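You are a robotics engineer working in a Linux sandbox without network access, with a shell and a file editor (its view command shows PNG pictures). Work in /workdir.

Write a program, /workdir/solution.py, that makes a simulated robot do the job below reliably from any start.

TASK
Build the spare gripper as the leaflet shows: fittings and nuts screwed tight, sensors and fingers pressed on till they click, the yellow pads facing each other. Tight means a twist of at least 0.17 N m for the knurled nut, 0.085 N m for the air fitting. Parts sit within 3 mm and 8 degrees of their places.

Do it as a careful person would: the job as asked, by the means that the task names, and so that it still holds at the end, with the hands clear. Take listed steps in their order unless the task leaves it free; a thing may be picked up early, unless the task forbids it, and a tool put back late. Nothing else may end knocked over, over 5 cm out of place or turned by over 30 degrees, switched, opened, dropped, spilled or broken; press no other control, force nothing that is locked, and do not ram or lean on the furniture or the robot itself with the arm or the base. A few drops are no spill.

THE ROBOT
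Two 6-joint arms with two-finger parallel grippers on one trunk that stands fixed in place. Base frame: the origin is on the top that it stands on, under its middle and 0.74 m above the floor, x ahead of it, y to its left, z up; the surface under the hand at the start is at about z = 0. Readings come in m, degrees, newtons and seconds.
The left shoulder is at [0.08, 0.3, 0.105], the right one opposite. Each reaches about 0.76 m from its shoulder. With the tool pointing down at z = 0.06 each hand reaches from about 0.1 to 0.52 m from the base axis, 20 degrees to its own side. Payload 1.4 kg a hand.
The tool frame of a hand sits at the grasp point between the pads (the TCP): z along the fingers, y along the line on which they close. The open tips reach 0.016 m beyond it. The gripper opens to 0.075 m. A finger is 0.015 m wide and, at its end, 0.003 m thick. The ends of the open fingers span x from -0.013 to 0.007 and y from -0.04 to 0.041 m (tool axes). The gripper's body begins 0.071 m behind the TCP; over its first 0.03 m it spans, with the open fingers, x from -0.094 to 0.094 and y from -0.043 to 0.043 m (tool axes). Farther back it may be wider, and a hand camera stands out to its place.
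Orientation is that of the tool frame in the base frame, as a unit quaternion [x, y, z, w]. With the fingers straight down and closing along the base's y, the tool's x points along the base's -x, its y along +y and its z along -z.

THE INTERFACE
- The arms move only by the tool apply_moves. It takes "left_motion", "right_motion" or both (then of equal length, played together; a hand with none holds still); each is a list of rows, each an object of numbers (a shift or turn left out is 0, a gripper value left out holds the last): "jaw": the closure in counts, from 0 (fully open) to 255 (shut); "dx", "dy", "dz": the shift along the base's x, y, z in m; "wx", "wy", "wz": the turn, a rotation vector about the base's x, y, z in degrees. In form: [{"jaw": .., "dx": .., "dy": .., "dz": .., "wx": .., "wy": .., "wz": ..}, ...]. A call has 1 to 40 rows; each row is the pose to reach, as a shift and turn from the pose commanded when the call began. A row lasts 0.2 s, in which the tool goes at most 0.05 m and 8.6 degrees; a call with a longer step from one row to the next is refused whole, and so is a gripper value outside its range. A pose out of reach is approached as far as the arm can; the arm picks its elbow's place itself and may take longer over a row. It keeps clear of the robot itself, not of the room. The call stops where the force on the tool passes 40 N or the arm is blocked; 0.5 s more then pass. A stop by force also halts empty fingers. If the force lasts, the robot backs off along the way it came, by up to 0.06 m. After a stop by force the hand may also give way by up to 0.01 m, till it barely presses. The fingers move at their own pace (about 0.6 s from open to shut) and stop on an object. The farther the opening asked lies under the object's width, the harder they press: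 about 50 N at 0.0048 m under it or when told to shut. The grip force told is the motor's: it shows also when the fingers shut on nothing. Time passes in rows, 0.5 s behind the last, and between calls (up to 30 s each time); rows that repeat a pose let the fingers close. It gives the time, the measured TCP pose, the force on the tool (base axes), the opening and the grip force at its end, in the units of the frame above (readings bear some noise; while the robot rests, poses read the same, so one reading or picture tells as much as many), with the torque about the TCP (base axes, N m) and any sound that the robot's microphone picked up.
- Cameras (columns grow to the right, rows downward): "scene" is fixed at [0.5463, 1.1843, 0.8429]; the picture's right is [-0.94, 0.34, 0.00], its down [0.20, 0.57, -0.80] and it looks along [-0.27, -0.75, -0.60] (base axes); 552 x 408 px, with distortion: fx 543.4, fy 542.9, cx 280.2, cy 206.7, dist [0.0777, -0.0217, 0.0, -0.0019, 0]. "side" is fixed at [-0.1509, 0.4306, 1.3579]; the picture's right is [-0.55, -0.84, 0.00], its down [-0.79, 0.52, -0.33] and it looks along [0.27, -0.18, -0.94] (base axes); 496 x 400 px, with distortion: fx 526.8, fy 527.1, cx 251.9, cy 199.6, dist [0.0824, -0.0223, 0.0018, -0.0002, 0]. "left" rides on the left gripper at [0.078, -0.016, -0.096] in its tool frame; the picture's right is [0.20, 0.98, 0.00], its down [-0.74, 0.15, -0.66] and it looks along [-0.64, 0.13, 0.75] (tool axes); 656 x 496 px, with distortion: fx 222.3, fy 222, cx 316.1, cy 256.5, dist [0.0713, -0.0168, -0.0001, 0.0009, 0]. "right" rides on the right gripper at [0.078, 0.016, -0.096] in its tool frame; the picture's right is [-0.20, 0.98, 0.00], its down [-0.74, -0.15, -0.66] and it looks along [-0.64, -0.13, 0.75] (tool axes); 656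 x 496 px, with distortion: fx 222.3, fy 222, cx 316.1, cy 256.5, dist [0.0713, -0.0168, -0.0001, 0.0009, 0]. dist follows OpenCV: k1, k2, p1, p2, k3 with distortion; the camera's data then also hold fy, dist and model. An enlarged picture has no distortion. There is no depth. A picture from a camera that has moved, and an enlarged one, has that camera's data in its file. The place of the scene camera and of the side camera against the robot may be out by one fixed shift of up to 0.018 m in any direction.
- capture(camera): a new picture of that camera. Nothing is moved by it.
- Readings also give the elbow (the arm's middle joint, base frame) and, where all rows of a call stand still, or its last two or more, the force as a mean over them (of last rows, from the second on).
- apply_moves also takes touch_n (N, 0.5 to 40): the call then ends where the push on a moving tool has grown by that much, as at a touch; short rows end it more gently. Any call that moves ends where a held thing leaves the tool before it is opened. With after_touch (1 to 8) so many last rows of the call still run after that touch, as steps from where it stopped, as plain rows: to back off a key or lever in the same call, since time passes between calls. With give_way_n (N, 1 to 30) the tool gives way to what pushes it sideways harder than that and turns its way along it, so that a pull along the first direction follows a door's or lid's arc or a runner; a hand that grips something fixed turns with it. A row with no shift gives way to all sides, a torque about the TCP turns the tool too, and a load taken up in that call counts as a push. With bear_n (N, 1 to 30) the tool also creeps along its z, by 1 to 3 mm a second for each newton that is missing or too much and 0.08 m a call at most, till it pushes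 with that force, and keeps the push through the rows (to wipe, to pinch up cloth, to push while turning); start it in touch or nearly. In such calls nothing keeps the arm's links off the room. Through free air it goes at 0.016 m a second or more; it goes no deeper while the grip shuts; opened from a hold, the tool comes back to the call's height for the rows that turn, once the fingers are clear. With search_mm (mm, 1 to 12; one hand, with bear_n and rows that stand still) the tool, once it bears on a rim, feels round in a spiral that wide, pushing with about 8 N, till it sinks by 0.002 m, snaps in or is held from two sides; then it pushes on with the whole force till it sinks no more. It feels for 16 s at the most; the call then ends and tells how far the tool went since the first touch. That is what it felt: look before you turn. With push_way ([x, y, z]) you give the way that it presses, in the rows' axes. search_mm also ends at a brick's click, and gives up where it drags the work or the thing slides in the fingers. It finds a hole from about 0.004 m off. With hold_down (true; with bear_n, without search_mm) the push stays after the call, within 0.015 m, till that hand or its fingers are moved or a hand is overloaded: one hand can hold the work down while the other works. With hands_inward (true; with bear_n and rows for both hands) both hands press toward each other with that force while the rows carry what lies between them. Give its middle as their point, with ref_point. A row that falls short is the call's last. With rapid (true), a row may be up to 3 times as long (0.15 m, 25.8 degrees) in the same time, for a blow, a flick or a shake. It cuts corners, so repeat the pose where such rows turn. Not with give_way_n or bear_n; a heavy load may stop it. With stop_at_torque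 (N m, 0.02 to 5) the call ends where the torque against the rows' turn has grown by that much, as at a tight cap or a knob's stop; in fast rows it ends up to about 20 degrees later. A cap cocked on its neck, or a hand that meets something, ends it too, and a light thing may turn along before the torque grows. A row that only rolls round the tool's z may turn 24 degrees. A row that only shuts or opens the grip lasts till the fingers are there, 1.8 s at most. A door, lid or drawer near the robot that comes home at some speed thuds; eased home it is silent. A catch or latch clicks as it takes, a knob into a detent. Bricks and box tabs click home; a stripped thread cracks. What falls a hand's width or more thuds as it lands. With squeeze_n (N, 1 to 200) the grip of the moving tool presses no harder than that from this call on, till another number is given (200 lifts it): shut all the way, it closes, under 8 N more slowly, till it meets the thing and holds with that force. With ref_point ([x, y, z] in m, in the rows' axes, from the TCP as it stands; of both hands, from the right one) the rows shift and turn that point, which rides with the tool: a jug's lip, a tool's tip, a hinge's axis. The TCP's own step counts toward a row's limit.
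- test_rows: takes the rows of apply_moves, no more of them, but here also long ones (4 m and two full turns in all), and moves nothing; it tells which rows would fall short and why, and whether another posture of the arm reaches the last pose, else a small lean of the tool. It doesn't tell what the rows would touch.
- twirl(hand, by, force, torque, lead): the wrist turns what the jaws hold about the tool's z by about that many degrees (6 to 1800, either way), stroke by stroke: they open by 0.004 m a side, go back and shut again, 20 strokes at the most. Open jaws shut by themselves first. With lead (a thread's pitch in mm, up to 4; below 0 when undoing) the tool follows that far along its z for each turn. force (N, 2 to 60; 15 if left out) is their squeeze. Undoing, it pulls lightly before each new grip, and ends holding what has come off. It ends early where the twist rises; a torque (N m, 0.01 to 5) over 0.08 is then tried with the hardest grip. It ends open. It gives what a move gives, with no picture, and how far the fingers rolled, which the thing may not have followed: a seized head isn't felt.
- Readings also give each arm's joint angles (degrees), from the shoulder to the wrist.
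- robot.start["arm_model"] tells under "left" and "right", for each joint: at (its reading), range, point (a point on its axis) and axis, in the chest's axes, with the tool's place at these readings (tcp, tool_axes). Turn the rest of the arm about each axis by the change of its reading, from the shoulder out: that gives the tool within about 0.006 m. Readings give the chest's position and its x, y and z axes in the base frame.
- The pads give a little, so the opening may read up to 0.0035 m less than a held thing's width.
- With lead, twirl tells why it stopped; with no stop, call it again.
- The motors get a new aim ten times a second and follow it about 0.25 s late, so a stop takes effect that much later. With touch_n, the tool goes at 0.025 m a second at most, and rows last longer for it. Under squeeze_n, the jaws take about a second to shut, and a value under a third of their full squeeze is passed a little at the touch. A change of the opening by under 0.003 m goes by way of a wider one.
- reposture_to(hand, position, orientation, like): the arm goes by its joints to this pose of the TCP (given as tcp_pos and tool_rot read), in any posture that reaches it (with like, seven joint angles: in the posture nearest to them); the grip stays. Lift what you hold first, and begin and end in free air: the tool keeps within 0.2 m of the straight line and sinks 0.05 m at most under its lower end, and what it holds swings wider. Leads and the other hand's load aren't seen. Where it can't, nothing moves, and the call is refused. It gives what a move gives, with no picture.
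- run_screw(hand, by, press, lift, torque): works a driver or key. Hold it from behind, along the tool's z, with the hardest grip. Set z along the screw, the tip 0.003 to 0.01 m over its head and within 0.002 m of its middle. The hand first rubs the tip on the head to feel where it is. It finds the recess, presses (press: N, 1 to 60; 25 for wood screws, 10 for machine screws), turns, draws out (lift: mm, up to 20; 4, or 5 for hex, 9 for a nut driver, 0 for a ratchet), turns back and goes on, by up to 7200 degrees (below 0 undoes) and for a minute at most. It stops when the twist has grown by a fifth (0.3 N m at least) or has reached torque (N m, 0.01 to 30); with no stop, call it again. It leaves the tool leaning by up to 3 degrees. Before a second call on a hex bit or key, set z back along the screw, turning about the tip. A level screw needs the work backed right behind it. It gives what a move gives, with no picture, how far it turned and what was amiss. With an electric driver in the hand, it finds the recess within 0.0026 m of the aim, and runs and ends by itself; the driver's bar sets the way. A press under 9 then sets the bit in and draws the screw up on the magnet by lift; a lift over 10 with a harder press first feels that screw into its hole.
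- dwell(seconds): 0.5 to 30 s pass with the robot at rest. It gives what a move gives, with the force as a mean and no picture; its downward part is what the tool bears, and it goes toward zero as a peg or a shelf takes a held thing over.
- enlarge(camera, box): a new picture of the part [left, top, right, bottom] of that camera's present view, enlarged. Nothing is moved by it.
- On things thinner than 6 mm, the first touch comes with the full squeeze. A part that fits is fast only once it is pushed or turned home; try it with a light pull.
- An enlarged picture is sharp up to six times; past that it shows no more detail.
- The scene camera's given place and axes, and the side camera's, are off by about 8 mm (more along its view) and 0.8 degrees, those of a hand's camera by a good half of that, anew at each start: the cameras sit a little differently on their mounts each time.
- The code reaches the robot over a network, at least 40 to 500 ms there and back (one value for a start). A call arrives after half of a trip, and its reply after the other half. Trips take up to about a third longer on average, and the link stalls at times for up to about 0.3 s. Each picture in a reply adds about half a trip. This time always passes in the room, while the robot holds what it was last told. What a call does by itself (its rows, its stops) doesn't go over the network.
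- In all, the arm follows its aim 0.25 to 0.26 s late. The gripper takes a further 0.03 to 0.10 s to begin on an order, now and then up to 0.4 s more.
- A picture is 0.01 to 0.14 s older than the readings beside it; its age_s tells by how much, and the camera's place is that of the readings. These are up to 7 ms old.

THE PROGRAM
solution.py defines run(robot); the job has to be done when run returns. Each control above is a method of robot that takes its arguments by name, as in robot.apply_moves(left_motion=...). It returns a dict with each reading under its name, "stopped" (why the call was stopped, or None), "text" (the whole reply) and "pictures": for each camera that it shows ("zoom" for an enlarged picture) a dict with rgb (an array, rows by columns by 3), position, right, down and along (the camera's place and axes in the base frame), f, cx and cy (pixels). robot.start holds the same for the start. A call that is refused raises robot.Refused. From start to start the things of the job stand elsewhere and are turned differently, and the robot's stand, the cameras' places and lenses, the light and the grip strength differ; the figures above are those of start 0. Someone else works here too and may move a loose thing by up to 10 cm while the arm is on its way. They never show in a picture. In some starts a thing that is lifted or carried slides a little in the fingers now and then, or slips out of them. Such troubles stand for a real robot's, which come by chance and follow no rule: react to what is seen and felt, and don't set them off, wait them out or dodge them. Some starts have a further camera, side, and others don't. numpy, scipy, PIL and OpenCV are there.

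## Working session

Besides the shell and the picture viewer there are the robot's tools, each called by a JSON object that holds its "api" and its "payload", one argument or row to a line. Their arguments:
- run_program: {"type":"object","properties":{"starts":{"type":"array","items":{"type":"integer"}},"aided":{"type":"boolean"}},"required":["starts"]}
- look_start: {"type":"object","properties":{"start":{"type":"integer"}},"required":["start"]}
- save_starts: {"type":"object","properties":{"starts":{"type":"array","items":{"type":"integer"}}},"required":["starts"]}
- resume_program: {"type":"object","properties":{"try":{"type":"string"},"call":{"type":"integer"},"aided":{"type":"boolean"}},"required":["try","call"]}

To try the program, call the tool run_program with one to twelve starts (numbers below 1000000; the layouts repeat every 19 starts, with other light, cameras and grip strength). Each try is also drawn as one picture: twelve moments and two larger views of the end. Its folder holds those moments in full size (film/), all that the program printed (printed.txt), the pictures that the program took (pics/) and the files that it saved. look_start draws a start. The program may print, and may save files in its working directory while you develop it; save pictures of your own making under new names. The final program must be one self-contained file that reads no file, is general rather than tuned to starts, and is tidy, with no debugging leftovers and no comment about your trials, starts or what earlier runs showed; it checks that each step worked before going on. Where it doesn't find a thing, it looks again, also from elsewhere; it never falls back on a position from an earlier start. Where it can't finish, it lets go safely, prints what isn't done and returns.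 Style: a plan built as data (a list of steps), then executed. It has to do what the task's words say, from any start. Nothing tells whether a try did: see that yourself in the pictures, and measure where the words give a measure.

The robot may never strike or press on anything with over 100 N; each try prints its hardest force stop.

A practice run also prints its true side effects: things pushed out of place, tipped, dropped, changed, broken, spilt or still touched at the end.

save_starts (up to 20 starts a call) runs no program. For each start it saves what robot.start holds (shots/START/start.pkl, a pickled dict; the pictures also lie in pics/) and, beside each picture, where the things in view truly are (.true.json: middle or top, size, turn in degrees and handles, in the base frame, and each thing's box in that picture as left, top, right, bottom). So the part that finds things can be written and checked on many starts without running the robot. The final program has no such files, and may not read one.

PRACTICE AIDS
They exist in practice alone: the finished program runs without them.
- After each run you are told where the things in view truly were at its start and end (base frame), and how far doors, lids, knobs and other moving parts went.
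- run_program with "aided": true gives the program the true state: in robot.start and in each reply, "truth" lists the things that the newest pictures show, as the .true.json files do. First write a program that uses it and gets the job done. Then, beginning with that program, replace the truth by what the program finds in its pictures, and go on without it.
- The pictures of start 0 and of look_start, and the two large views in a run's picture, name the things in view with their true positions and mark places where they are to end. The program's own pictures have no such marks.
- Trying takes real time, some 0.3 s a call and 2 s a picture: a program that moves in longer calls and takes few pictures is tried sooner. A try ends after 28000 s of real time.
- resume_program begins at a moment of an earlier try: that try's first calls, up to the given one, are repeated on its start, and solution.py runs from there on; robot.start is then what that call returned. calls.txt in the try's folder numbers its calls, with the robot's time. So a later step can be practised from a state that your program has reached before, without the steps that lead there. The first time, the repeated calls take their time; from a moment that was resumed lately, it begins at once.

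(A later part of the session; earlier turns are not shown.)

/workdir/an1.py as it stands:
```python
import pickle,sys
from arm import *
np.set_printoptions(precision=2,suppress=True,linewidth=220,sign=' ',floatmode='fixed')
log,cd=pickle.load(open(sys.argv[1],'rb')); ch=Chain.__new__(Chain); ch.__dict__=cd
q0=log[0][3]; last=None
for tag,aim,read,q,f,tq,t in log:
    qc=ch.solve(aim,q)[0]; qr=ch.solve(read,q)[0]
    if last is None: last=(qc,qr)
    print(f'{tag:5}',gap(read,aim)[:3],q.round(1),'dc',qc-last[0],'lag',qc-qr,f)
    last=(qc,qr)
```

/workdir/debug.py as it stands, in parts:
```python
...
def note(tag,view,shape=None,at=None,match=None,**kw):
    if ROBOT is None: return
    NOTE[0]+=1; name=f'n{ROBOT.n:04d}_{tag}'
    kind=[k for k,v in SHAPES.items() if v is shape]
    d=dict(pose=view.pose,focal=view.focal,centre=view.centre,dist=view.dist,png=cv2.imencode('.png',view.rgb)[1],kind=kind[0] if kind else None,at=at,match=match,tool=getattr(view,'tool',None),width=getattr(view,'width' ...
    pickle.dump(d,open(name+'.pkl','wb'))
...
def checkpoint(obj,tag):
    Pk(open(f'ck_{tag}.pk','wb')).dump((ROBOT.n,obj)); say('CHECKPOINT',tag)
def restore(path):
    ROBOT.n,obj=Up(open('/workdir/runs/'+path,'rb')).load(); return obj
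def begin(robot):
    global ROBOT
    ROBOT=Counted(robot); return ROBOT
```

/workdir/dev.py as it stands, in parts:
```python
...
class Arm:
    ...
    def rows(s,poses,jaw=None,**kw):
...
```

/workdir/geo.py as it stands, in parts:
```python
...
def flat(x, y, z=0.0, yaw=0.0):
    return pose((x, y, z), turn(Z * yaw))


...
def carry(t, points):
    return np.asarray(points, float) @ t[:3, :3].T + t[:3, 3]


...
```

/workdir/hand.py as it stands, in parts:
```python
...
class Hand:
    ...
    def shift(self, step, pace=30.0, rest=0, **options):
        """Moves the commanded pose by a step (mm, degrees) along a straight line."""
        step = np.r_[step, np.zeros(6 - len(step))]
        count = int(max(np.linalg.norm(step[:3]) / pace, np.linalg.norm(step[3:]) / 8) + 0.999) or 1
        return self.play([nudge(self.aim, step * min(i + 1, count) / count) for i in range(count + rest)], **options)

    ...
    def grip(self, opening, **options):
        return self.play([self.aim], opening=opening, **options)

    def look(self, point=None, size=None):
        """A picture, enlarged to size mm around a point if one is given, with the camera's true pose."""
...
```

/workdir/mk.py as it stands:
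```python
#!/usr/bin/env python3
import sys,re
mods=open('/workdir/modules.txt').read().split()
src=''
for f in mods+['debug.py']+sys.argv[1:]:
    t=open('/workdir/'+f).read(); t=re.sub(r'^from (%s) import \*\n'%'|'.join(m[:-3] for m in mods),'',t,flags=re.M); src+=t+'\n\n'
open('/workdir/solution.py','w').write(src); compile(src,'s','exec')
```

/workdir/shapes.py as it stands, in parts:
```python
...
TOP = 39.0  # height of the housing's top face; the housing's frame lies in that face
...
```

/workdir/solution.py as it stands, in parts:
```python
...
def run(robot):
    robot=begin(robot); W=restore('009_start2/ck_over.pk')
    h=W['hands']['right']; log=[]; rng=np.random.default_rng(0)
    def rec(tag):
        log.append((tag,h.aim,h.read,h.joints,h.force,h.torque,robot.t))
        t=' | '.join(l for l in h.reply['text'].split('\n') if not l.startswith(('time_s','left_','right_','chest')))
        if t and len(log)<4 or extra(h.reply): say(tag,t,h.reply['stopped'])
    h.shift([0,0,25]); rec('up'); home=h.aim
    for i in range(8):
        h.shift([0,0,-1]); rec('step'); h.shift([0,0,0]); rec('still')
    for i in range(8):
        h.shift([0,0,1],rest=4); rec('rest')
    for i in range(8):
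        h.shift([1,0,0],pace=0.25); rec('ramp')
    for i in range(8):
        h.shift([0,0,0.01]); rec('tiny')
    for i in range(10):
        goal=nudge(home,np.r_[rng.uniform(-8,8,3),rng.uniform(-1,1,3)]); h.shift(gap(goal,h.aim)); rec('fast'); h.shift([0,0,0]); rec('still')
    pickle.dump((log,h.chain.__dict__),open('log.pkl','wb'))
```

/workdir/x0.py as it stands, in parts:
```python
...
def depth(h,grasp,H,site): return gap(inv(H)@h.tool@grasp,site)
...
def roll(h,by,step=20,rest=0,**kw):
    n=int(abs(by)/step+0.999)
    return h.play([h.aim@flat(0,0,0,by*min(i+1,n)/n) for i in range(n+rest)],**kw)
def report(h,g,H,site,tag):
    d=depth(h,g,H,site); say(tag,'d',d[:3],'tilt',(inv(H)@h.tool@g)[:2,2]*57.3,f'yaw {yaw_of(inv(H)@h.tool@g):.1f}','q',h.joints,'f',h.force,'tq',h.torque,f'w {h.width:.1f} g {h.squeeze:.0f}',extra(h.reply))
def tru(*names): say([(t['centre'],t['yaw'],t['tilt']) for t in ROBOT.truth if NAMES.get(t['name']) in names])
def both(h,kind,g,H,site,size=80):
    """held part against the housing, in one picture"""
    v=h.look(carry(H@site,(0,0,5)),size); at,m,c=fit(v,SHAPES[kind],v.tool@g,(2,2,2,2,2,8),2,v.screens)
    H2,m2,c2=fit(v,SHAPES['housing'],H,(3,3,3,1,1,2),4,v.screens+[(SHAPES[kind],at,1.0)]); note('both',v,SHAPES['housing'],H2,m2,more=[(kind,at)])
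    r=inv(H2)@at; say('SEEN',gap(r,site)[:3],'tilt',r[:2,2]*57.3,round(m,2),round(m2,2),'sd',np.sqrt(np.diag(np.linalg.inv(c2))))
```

```bash
cd /workdir && python3 an1.py runs/013_start2/log.pkl
```

```text
up    [-0.85 -1.15  0.75] [ 51.90  40.70  54.50  84.70  88.30 -47.60] dc [ 0.00  0.00  0.00  0.00  0.00  0.00] lag [ 0.11  0.18 -0.13 -0.19  0.22 -0.26] [-1.40 -1.20 -1.60]
step  [-1.65  0.25  1.25] [ 52.10  40.70  54.50  84.50  88.30 -47.50] dc [-0.00 -0.05  0.31 -0.26 -0.00 -0.00] lag [-0.09  0.30 -0.18 -0.01  0.21 -0.31] [-4.30 -5.50 -3.60]
still [-0.75 -0.55  1.55] [ 52.00  40.70  54.50  84.50  88.30 -47.60] dc [ 0.00  0.00 -0.00 -0.00  0.00  0.00] lag [ 0.07  0.28 -0.08 -0.10  0.21 -0.30] [-0.70 -0.20 -0.40]
step  [-0.65 -0.55  2.45] [ 52.00  40.70  54.50  84.50  88.30 -47.60] dc [-0.00 -0.05  0.31 -0.26 -0.00  0.00] lag [ 0.08  0.22  0.23 -0.35  0.21 -0.29] [-1.70 -1.10 -1.80]
still [-0.65 -0.55  2.45] [ 52.00  40.70  54.50  84.50  88.30 -47.60] dc [ 0.00  0.00  0.00  0.00  0.00  0.00] lag [ 0.08  0.22  0.23 -0.35  0.21 -0.29] [-1.40 -1.30 -0.70]
step  [-0.55 -0.55  3.35] [ 52.00  40.70  54.50  84.50  88.30 -47.60] dc [-0.00 -0.05  0.31 -0.26 -0.00  0.00] lag [ 0.05  0.15  0.54 -0.59  0.10 -0.32] [-0.50  0.10  1.30]
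still [-0.55 -0.55  3.35] [ 51.90  40.70  54.50  84.50  88.30 -47.60] dc [ 0.00 -0.00  0.00 -0.00  0.00  0.00] lag [ 0.09  0.15  0.55 -0.60  0.21 -0.28] [-1.10 -0.70 -0.40]
step  [-0.55 -0.55  4.05] [ 51.90  40.70  54.60  84.40  88.30 -47.60] dc [-0.00 -0.05  0.31 -0.26 -0.00  0.00] lag [ 0.09  0.12  0.76 -0.78  0.21 -0.28] [-0.60  0.00  0.00]
still [-0.65 -0.65  4.05] [ 51.90  40.70  54.60  84.40  88.30 -47.60] dc [ 0.00  0.00  0.00  0.00  0.00  0.00] lag [ 0.09  0.17  0.68 -0.75  0.21 -0.28] [ 0.90  0.40 -0.30]
step  [-0.65 -0.65  5.05] [ 51.90  40.70  54.60  84.40  88.30 -47.60] dc [-0.00 -0.04  0.29 -0.26  0.00 -0.00] lag [ 0.09  0.13  0.97 -1.00  0.21 -0.28] [ 0.10  0.40  0.70]
still [-0.65 -0.65  5.05] [ 51.90  40.70  54.60  84.40  88.30 -47.60] dc [ 0.00  0.00  0.00  0.00  0.00  0.00] lag [ 0.09  0.13  0.97 -1.00  0.21 -0.28] [ 0.20  0.50  0.40]
step  [-1.05 -1.05  4.15] [ 51.90  40.70  55.00  84.20  88.30 -47.60] dc [-0.00 -0.04  0.30 -0.26 -0.00  0.00] lag [ 0.04  0.05  0.86 -1.04  0.11 -0.33] [ 0.20  0.80  1.00]
still [-1.05 -1.05  4.15] [ 51.90  40.70  55.00  84.20  88.30 -47.60] dc [ 0.00  0.00  0.00  0.00  0.00  0.00] lag [ 0.04  0.05  0.86 -1.04  0.11 -0.33] [ 0.40 -0.30  0.60]
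step  [-2.25 -1.05  2.05] [ 52.10  40.70  55.80  83.80  88.30 -47.50] dc [ 0.00 -0.04  0.29 -0.25  0.00  0.00] lag [-0.09 -0.04  0.50 -0.93  0.12 -0.29] [-4.10 -5.60 -2.20]
still [-1.45 -1.35  2.15] [ 52.00  40.70  55.80  83.70  88.30 -47.60] dc [ 0.00 -0.00  0.00 -0.00 -0.00 -0.00] lag [ 0.03 -0.01  0.47 -0.82  0.12 -0.34] [-0.30 -0.30 -0.20]
step  [-1.45 -0.75  2.45] [ 52.00  40.60  56.00  83.40  88.30 -47.50] dc [-0.00 -0.04  0.30 -0.26 -0.00 -0.00] lag [-0.03  0.01  0.53 -0.78  0.11 -0.24] [ 0.70  1.50  0.30]
still [-1.55 -0.85  2.35] [ 52.00  40.70  56.00  83.40  88.30 -47.50] dc [ 0.00  0.00 -0.00  0.00  0.00  0.00] lag [-0.03  0.06  0.42 -0.72  0.11 -0.24] [-0.10  1.00  0.20]
rest  [-1.45 -0.55  1.65] [ 52.00  40.70  55.90  83.50  88.30 -47.50] dc [ 0.00  0.04 -0.29  0.25  0.00 -0.00] lag [-0.05 -0.01  0.37 -0.61  0.11 -0.25] [-1.20 -1.80 -0.50]
rest  [-1.05 -0.15  0.95] [ 52.10  40.70  55.70  83.50  88.30 -47.50] dc [-0.00  0.04 -0.29  0.25 -0.00 -0.00] lag [-0.04  0.14 -0.01 -0.15  0.10 -0.25] [-1.20 -1.10 -1.00]
rest  [-0.95  0.45  1.35] [ 52.10  40.70  55.40  83.60  88.30 -47.50] dc [-0.00  0.04 -0.30  0.26 -0.00 -0.00] lag [-0.04  0.11  0.16 -0.17  0.21 -0.25] [-1.20 -1.60 -0.70]
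rest  [-0.25  0.95  2.55] [ 52.10  40.80  54.70  84.00  88.30 -47.50] dc [-0.00  0.04 -0.30  0.26 -0.00 -0.00] lag [-0.05  0.08  0.49 -0.25  0.09 -0.27] [-1.20 -2.30 -0.60]
rest  [-0.65  0.65  2.45] [ 52.00  40.80  54.50  84.30  88.30 -47.60] dc [ 0.00  0.04 -0.30  0.26  0.00  0.00] lag [-0.03  0.09  0.45 -0.33  0.21 -0.24] [-1.30  0.30 -1.00]
rest  [-0.45  0.25  1.55] [ 52.00  40.80  54.50  84.30  88.30 -47.60] dc [ 0.00  0.05 -0.31  0.26  0.00 -0.00] lag [ 0.04  0.17  0.12 -0.07  0.21 -0.34] [-0.10 -1.00 -1.20]
rest  [-0.65 -0.05  1.05] [ 52.00  40.80  54.40  84.50  88.20 -47.70] dc [ 0.00  0.05 -0.31  0.26  0.00  0.00] lag [ 0.03  0.20 -0.06 -0.04  0.22 -0.10] [-0.30  0.50 -0.70]
rest  [-0.65 -0.05  0.05] [ 52.00  40.80  54.40  84.50  88.20 -47.70] dc [ 0.00  0.05 -0.31  0.26  0.00 -0.00] lag [ 0.03  0.25 -0.37  0.22  0.22 -0.10] [-1.90 -0.30 -0.40]
ramp  [-1.05  0.25  2.35] [ 51.90  40.90  53.60  85.00  88.20 -47.70] dc [-0.10  0.20 -0.35  0.15 -0.00 -0.10] lag [-0.03  0.27  0.13 -0.18  0.21 -0.25] [-0.50 -1.90 -1.40]
ramp  [-1.55  0.85  2.55] [ 52.00  41.10  53.30  85.10  88.20 -47.70] dc [-0.10  0.21 -0.35  0.15 -0.00 -0.10] lag [-0.18  0.36  0.02 -0.05  0.09 -0.39] [-2.40 -1.60 -1.50]
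ramp  [-0.75  2.15  3.65] [ 51.90  41.70  52.10  85.70  88.20 -47.80] dc [-0.10  0.21 -0.36  0.15  0.00 -0.10] lag [-0.16 -0.21  1.26 -0.72  0.21 -0.37] [-1.20 -1.40 -1.30]
ramp  [-1.25  1.75  3.75] [ 51.80  41.70  52.10  85.70  88.20 -47.80] dc [-0.10  0.21 -0.35  0.15 -0.00 -0.10] lag [-0.17 -0.01  0.94 -0.59  0.20 -0.39] [-1.90 -2.10 -0.90]
ramp  [-0.95  1.45  3.85] [ 51.70  41.90  51.60  85.90  88.20 -48.00] dc [-0.10  0.22 -0.37  0.15  0.00 -0.10] lag [-0.16  0.16  0.67 -0.39  0.09 -0.38] [-0.30  1.20 -0.40]
ramp  [-1.45  1.35  3.55] [ 51.60  42.10  51.30  86.10  88.20 -48.00] dc [-0.10  0.22 -0.37  0.16 -0.00 -0.10] lag [-0.21  0.15  0.61 -0.43  0.09 -0.42] [-1.30 -2.10 -1.10]
ramp  [-1.85  0.55  3.35] [ 51.50  42.20  51.30  86.10  88.30 -48.20] dc [-0.10  0.21 -0.37  0.16 -0.00 -0.10] lag [-0.18  0.46  0.03 -0.16  0.09 -0.40] [-2.50 -1.60 -1.10]
ramp  [-1.75  1.25  2.85] [ 51.40  42.50  50.80  86.20  88.30 -48.20] dc [-0.10  0.22 -0.38  0.16 -0.00 -0.10] lag [-0.23  0.28  0.22 -0.17  0.09 -0.44] [-1.20 -0.80 -2.00]
tiny  [-1.75  1.25  2.84] [ 51.40  42.50  50.80  86.20  88.30 -48.20] dc [ 0.00  0.00 -0.00  0.00  0.00 -0.00] lag [-0.23  0.28  0.21 -0.17  0.09 -0.44] [-0.70 -0.70 -1.10]
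tiny  [-1.75  1.25  2.83] [ 51.40  42.50  50.80  86.20  88.30 -48.20] dc [ 0.00  0.00 -0.00  0.00  0.00 -0.00] lag [-0.23  0.28  0.21 -0.16  0.09 -0.44] [-1.10 -1.20 -0.60]
tiny  [-1.65  1.25  2.82] [ 51.40  42.50  50.80  86.20  88.30 -48.20] dc [ 0.00  0.00 -0.00  0.00  0.00 -0.00] lag [-0.22  0.26  0.25 -0.18  0.09 -0.43] [-1.40 -0.60 -0.30]
tiny  [-1.65  1.15  2.81] [ 51.40  42.50  50.80  86.20  88.30 -48.20] dc [ 0.00  0.00 -0.00  0.00  0.00 -0.00] lag [-0.21  0.29  0.20 -0.16  0.09 -0.42] [-0.90 -0.90 -0.30]
tiny  [-1.65  1.15  2.80] [ 51.40  42.50  50.80  86.20  88.30 -48.20] dc [ 0.00  0.00 -0.00  0.00  0.00 -0.00] lag [-0.21  0.29  0.19 -0.15  0.09 -0.42] [ 0.70 -0.10 -0.80]
tiny  [-1.65  1.15  2.79] [ 51.40  42.50  50.80  86.20  88.30 -48.20] dc [ 0.00  0.00 -0.00  0.00  0.00 -0.00] lag [-0.21  0.29  0.19 -0.15  0.09 -0.42] [-0.70 -1.00 -0.70]
tiny  [-1.65  1.15  2.78] [ 51.40  42.50  50.80  86.20  88.30 -48.20] dc [ 0.00  0.00 -0.00  0.00  0.00 -0.00] lag [-0.21  0.29  0.18 -0.15  0.09 -0.42] [-0.60 -0.60 -0.30]
tiny  [-1.55  1.15  2.67] [ 51.40  42.50  50.80  86.20  88.30 -48.20] dc [ 0.00  0.00 -0.00  0.00  0.00 -0.00] lag [-0.20  0.28  0.19 -0.13  0.09 -0.41] [-0.50 -1.00 -0.10]
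fast  [-0.04 -0.46  0.70] [ 51.40  41.90  54.20  85.20  88.30 -49.00] dc [ 0.39 -1.11  3.75 -1.49  0.12 -0.44] lag [ 0.10 -0.44  0.87 -0.79  0.14 -0.18] [ 4.60  6.80  1.80]
still [-0.94 -0.76 -0.10] [ 51.60  42.00  54.30  85.20  88.40 -49.00] dc [ 0.00  0.00 -0.00  0.00  0.00  0.00] lag [ 0.03 -0.42  0.63 -0.79  0.14 -0.09] [-0.20  0.60 -1.20]
fast  [ 0.74  0.38  5.06] [ 51.70  42.30  50.30  86.50  87.50 -47.30] dc [ 0.09  0.53 -3.05  1.02 -1.15  1.91] lag [-0.02 -0.18  1.49 -1.04 -0.15  0.11] [-1.30 -3.40 -0.70]
still [ 1.14  0.48  5.16] [ 51.70  42.30  50.40  86.40  87.60 -47.30] dc [-0.00  0.00 -0.00  0.00 -0.00  0.00] lag [ 0.01 -0.13  1.44 -0.93 -0.15  0.14] [-0.90 -1.90 -0.10]
fast  [-0.57  1.22  0.88] [ 50.80  42.30  50.90  87.70  87.90 -49.10] dc [-0.90 -0.35  0.15  1.52  0.87 -1.99] lag [ 0.01 -0.40  0.93 -0.61  0.43 -0.02] [ 1.00  2.90  0.50]
still [-0.47  1.52  0.68] [ 50.80  42.30  50.90  87.60  87.80 -49.10] dc [ 0.00  0.00 -0.00  0.00 -0.00 -0.00] lag [-0.01 -0.33  0.77 -0.41  0.42 -0.04] [ 0.70  1.70  1.30]
fast  [-0.85 -2.11 -0.10] [ 52.10  40.90  56.20  84.10  88.30 -47.80] dc [ 1.56 -1.03  4.35 -3.51  0.35  1.35] lag [ 0.19 -0.28  0.37 -0.80  0.24 -0.04] [ 3.40  5.40  1.60]
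still [-1.05 -2.31 -0.50] [ 52.10  41.00  56.20  84.20  88.20 -47.90] dc [-0.00 -0.00  0.01 -0.01  0.00 -0.00] lag [ 0.23 -0.32  0.36 -0.86  0.36 -0.00] [ 2.30  1.00  0.30]
fast  [-1.90  1.02 -1.70] [ 51.60  40.80  53.00  85.90  87.40 -48.80] dc [-0.98 -0.14 -3.59  2.44 -1.09 -0.98] lag [-0.24 -0.13 -0.19  0.04  0.12 -0.02] [-1.00 -1.20 -1.70]
still [-1.70  1.12 -1.80] [ 51.60  40.80  53.00  85.80  87.50 -48.70] dc [ 0.00 -0.00  0.00 -0.00  0.00 -0.00] lag [-0.27 -0.04 -0.37  0.24  0.01 -0.05] [-1.00  0.50  0.00]
fast  [-3.07  0.33 -0.11] [ 51.70  40.60  56.00  83.30  87.80 -48.00] dc [ 0.06 -0.06  3.36 -3.11  0.58  0.74] lag [-0.25 -0.03  0.01 -0.41  0.25 -0.08] [-2.20 -2.50 -1.90]
still [-3.07  0.13 -0.01] [ 51.60  40.60  56.00  83.40  87.80 -48.00] dc [ 0.00  0.00 -0.00  0.00 -0.00  0.00] lag [-0.24 -0.14  0.19 -0.61  0.26 -0.06] [-0.30  1.10  0.60]
fast  [ 0.07 -0.78  0.51] [ 52.30  43.00  49.00  87.80  88.10 -47.00] dc [ 1.11  3.08 -8.09  5.61  0.38  1.08] lag [ 0.23  0.74 -1.06  0.73  0.39  0.04] [-2.20 -4.30 -1.90]
still [ 0.27 -0.18  0.41] [ 52.30  42.90  49.00  87.70  88.10 -47.00] dc [-0.00 -0.00  0.00 -0.00  0.00 -0.00] lag [ 0.20  0.70 -1.01  0.83  0.38  0.01] [-1.40 -2.20 -2.50]
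fast  [-1.66 -0.45 -4.11] [ 51.70  39.80  57.40  82.40  88.20 -48.10] dc [-0.88 -4.35  9.25 -6.12 -0.12 -1.48] lag [-0.05 -0.43 -0.29 -0.01  0.15 -0.35] [ 3.60  4.70  1.40]
still [-1.96 -0.55 -4.31] [ 51.70  39.80  57.40  82.50  88.20 -48.10] dc [ 0.00  0.00 -0.00  0.00  0.00  0.00] lag [-0.08 -0.48 -0.25 -0.11  0.16 -0.37] [ 1.30  2.00  0.50]
fast  [ 0.80 -2.77  2.86] [ 52.60  41.10  52.20  86.50  88.10 -46.30] dc [ 1.30  3.42 -7.06  5.39 -0.23  2.43] lag [ 0.28  1.61 -1.99  1.22 -0.07  0.21] [-1.90 -3.90 -2.30]
still [ 1.10 -2.37  1.26] [ 52.60  42.00  51.20  87.20  88.10 -46.30] dc [-0.00  0.00 -0.00  0.00 -0.00  0.00] lag [ 0.29  0.73 -0.92  0.46 -0.04  0.23] [ 0.00 -2.00 -0.80]
fast  [-3.33  0.15 -2.25] [ 52.00  38.20  59.40  81.90  88.20 -46.80] dc [-1.15 -4.55  8.74 -5.83  0.35 -1.13] lag [-0.25 -0.10 -0.38 -0.11  0.27 -0.30] [ 4.90  6.60  2.10]
still [-3.33 -0.05 -2.65] [ 52.00  38.30  59.40  82.00  88.20 -46.90] dc [-0.00  0.00 -0.00 -0.00 -0.00 -0.00] lag [-0.22 -0.21 -0.31 -0.19  0.28 -0.43] [ 0.00  0.70 -1.10]
```

```bash
cd /workdir && cat > x1.py <<'EOF'
def run(robot):
    robot=begin(robot); W=restore('009_start2/ck_over.pk')
    h=W['hands']['right']; T=W['T']; g=W['g']; H=W['H']; site=flat(25,-53.9)
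    rep=lambda tag: report(h,g,H,site,tag)
    rep('start'); both(h,'fitting',g,H,site); tru('fitting')
    for dx,dy in [(2,0),(1,0),(1,0),(0,0)]:
        h.shift(np.r_[H[:3,:3]@(dx,dy,8)],pace=4); h.shift([0,0,-12],pace=4,rest=1); rep('near')
        for i in range(3): h.shift([0,0,-3],pace=1.5,rest=1); rep('press')
        both(h,'fitting',g,H,site); tru('fitting')
        if depth(h,g,H,site)[2]<-4.2: break
        h.shift([0,0,13],pace=4)
    checkpoint(W,'found')
EOF
./mk.py x0.py x1.py
```

```text
(no output)
```

{"api": "resume_program", "payload": {
  "try": "009_start2",
  "call": 60,
  "aided": true
}}

```text
start 2: the program ran to its end; ended at 77 s after 7 calls; force stops 0; side effects: gr fitting0 is still touched; gr fitting0 does not stay where it was left; picture: runs/014_start2/film.png
truly, at the start (base frame, m): gripper housing middle [0.276, 0.004, 0.03], turned 73.0 degrees; pinion middle [0.405, -0.069, 0.013], turned 113.0 degrees; gripper cover middle [0.405, 0.227, 0.016], turned -85.0 degrees; toothed jaw middle [0.197, 0.245, 0.018], turned 4.0 degrees; dowel pin middle [0.174, -0.221, 0.014], turned -32.0 degrees; toothed jaw middle [0.457, 0.39, 0.018], turned 141.0 degrees; dowel pin middle [0.363, -0.371, 0.014], turned 20.0 degrees; gripper finger middle [0.239, 0.156, 0.034], turned 162.0 degrees; knurled nut middle [0.307, -0.135, 0.009], turned 35.0 degrees; air fitting middle [0.304, -0.191, 0.018], turned 103.0 degrees; jaw sensor middle [0.263, -0.267, 0.024], turned -92.0 degrees; gripper finger middle [0.304, 0.294, 0.034], turned -160.0 degrees; knurled nut middle [0.587, -0.25, 0.009], turned -50.0 degrees; air fitting middle [0.195, -0.32, 0.018], turned 110.0 degrees; jaw sensor middle [0.311, -0.308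, 0.024], turned -47.0 degrees; pin holder middle [0.4, -0.304, 0.013], turned -110.0 degrees
truly, at the end (base frame, m): gripper housing middle [0.276, 0.004, 0.03], turned 73.0 degrees; pinion middle [0.405, -0.069, 0.013], turned 113.0 degrees; gripper cover middle [0.405, 0.227, 0.016], turned -85.0 degrees; toothed jaw middle [0.197, 0.245, 0.018], turned 4.0 degrees; dowel pin middle [0.174, -0.221, 0.014], turned -32.0 degrees; toothed jaw middle [0.457, 0.39, 0.018], turned 141.0 degrees; dowel pin middle [0.363, -0.371, 0.014], turned 20.0 degrees; gripper finger middle [0.239, 0.156, 0.034], turned 162.0 degrees; knurled nut middle [0.307, -0.135, 0.009], turned 35.0 degrees; air fitting middle [0.333, 0.014, 0.054], turned 176.0 degrees; jaw sensor middle [0.263, -0.267, 0.024], turned -92.0 degrees; gripper finger middle [0.304, 0.294, 0.034], turned -160.0 degrees; knurled nut middle [0.587, -0.25, 0.009], turned -50.0 degrees; air fitting middle [0.195, -0.32, 0.018], turned 110.0 degrees; jaw sensor middle [0.311, -0.308, 0.024], turned -47.0 degrees; cover rest middle [0.405, 0.227, 0.006], turned -85.0 degrees
[60 0s] start d [-0.14  0.15  4.12] tilt [ 0.1  -0.16] yaw 104.3 q [ 52.1  40.2  61.1  78.8  88.2 -47.4] f [1.6 2.9 0. ] tq [-0.05  0.02 -0.01] w 18.6 g 51 
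[61 0s] SEEN [-0.8   0.69  3.2 ] tilt [ 0.61 -0.37] 0.65 0.64 sd [0.04 0.12 0.19 0.16 0.15 0.06]
[61 0s] [([0.332, 0.012, 0.061], 176.0, 1), ([0.195, -0.32, 0.018], 110.0, 0)]
[63 73s] near d [ 1.76 -1.21  2.79] tilt [-0.01 -0.11] yaw 104.1 q [ 52.1  40.7  60.5  78.7  88.3 -47.4] f [ 0.3  0.3 -0.1] tq [ 0.    0.02 -0.01] w 18.7 g 51 
[64 74s] press d [ 2.44 -1.36  1.09] tilt [-0.26 -0.12] yaw 104.1 q [ 52.1  40.7  60.8  78.3  88.3 -47.4] f [ 0.2 -0.1  1. ] tq [-0.03  0.03  0.  ] w 18.6 g 51 
[65 75s] press d [ 2.83 -1.45 -1.92] tilt [-0.26 -0.12] yaw 104.1 q [ 52.1  40.8  61.4  77.6  88.3 -47.4] f [-0.2  0.1 -0.6] tq [-0.02 -0.02 -0.03] w 18.6 g 51 
[66 77s] press d [ 2.28 -0.21 -4.34] tilt [-0.   -0.11] yaw 104.3 q [ 52.2  40.8  62.   77.2  88.2 -47.4] f [-0.8  0.  -0.5] tq [-0.05  0.    0.  ] w 18.6 g 51 
[67 77s] SEEN [ 1.24 -0.22 -4.65] tilt [ 0.55 -0.56] 0.65 0.67 sd [0.05 0.13 0.17 0.16 0.13 0.07]
[67 77s] [([0.333, 0.014, 0.054], 176.0, 1), ([0.195, -0.32, 0.018], 110.0, 0)]
[67 77s] CHECKPOINT found
```

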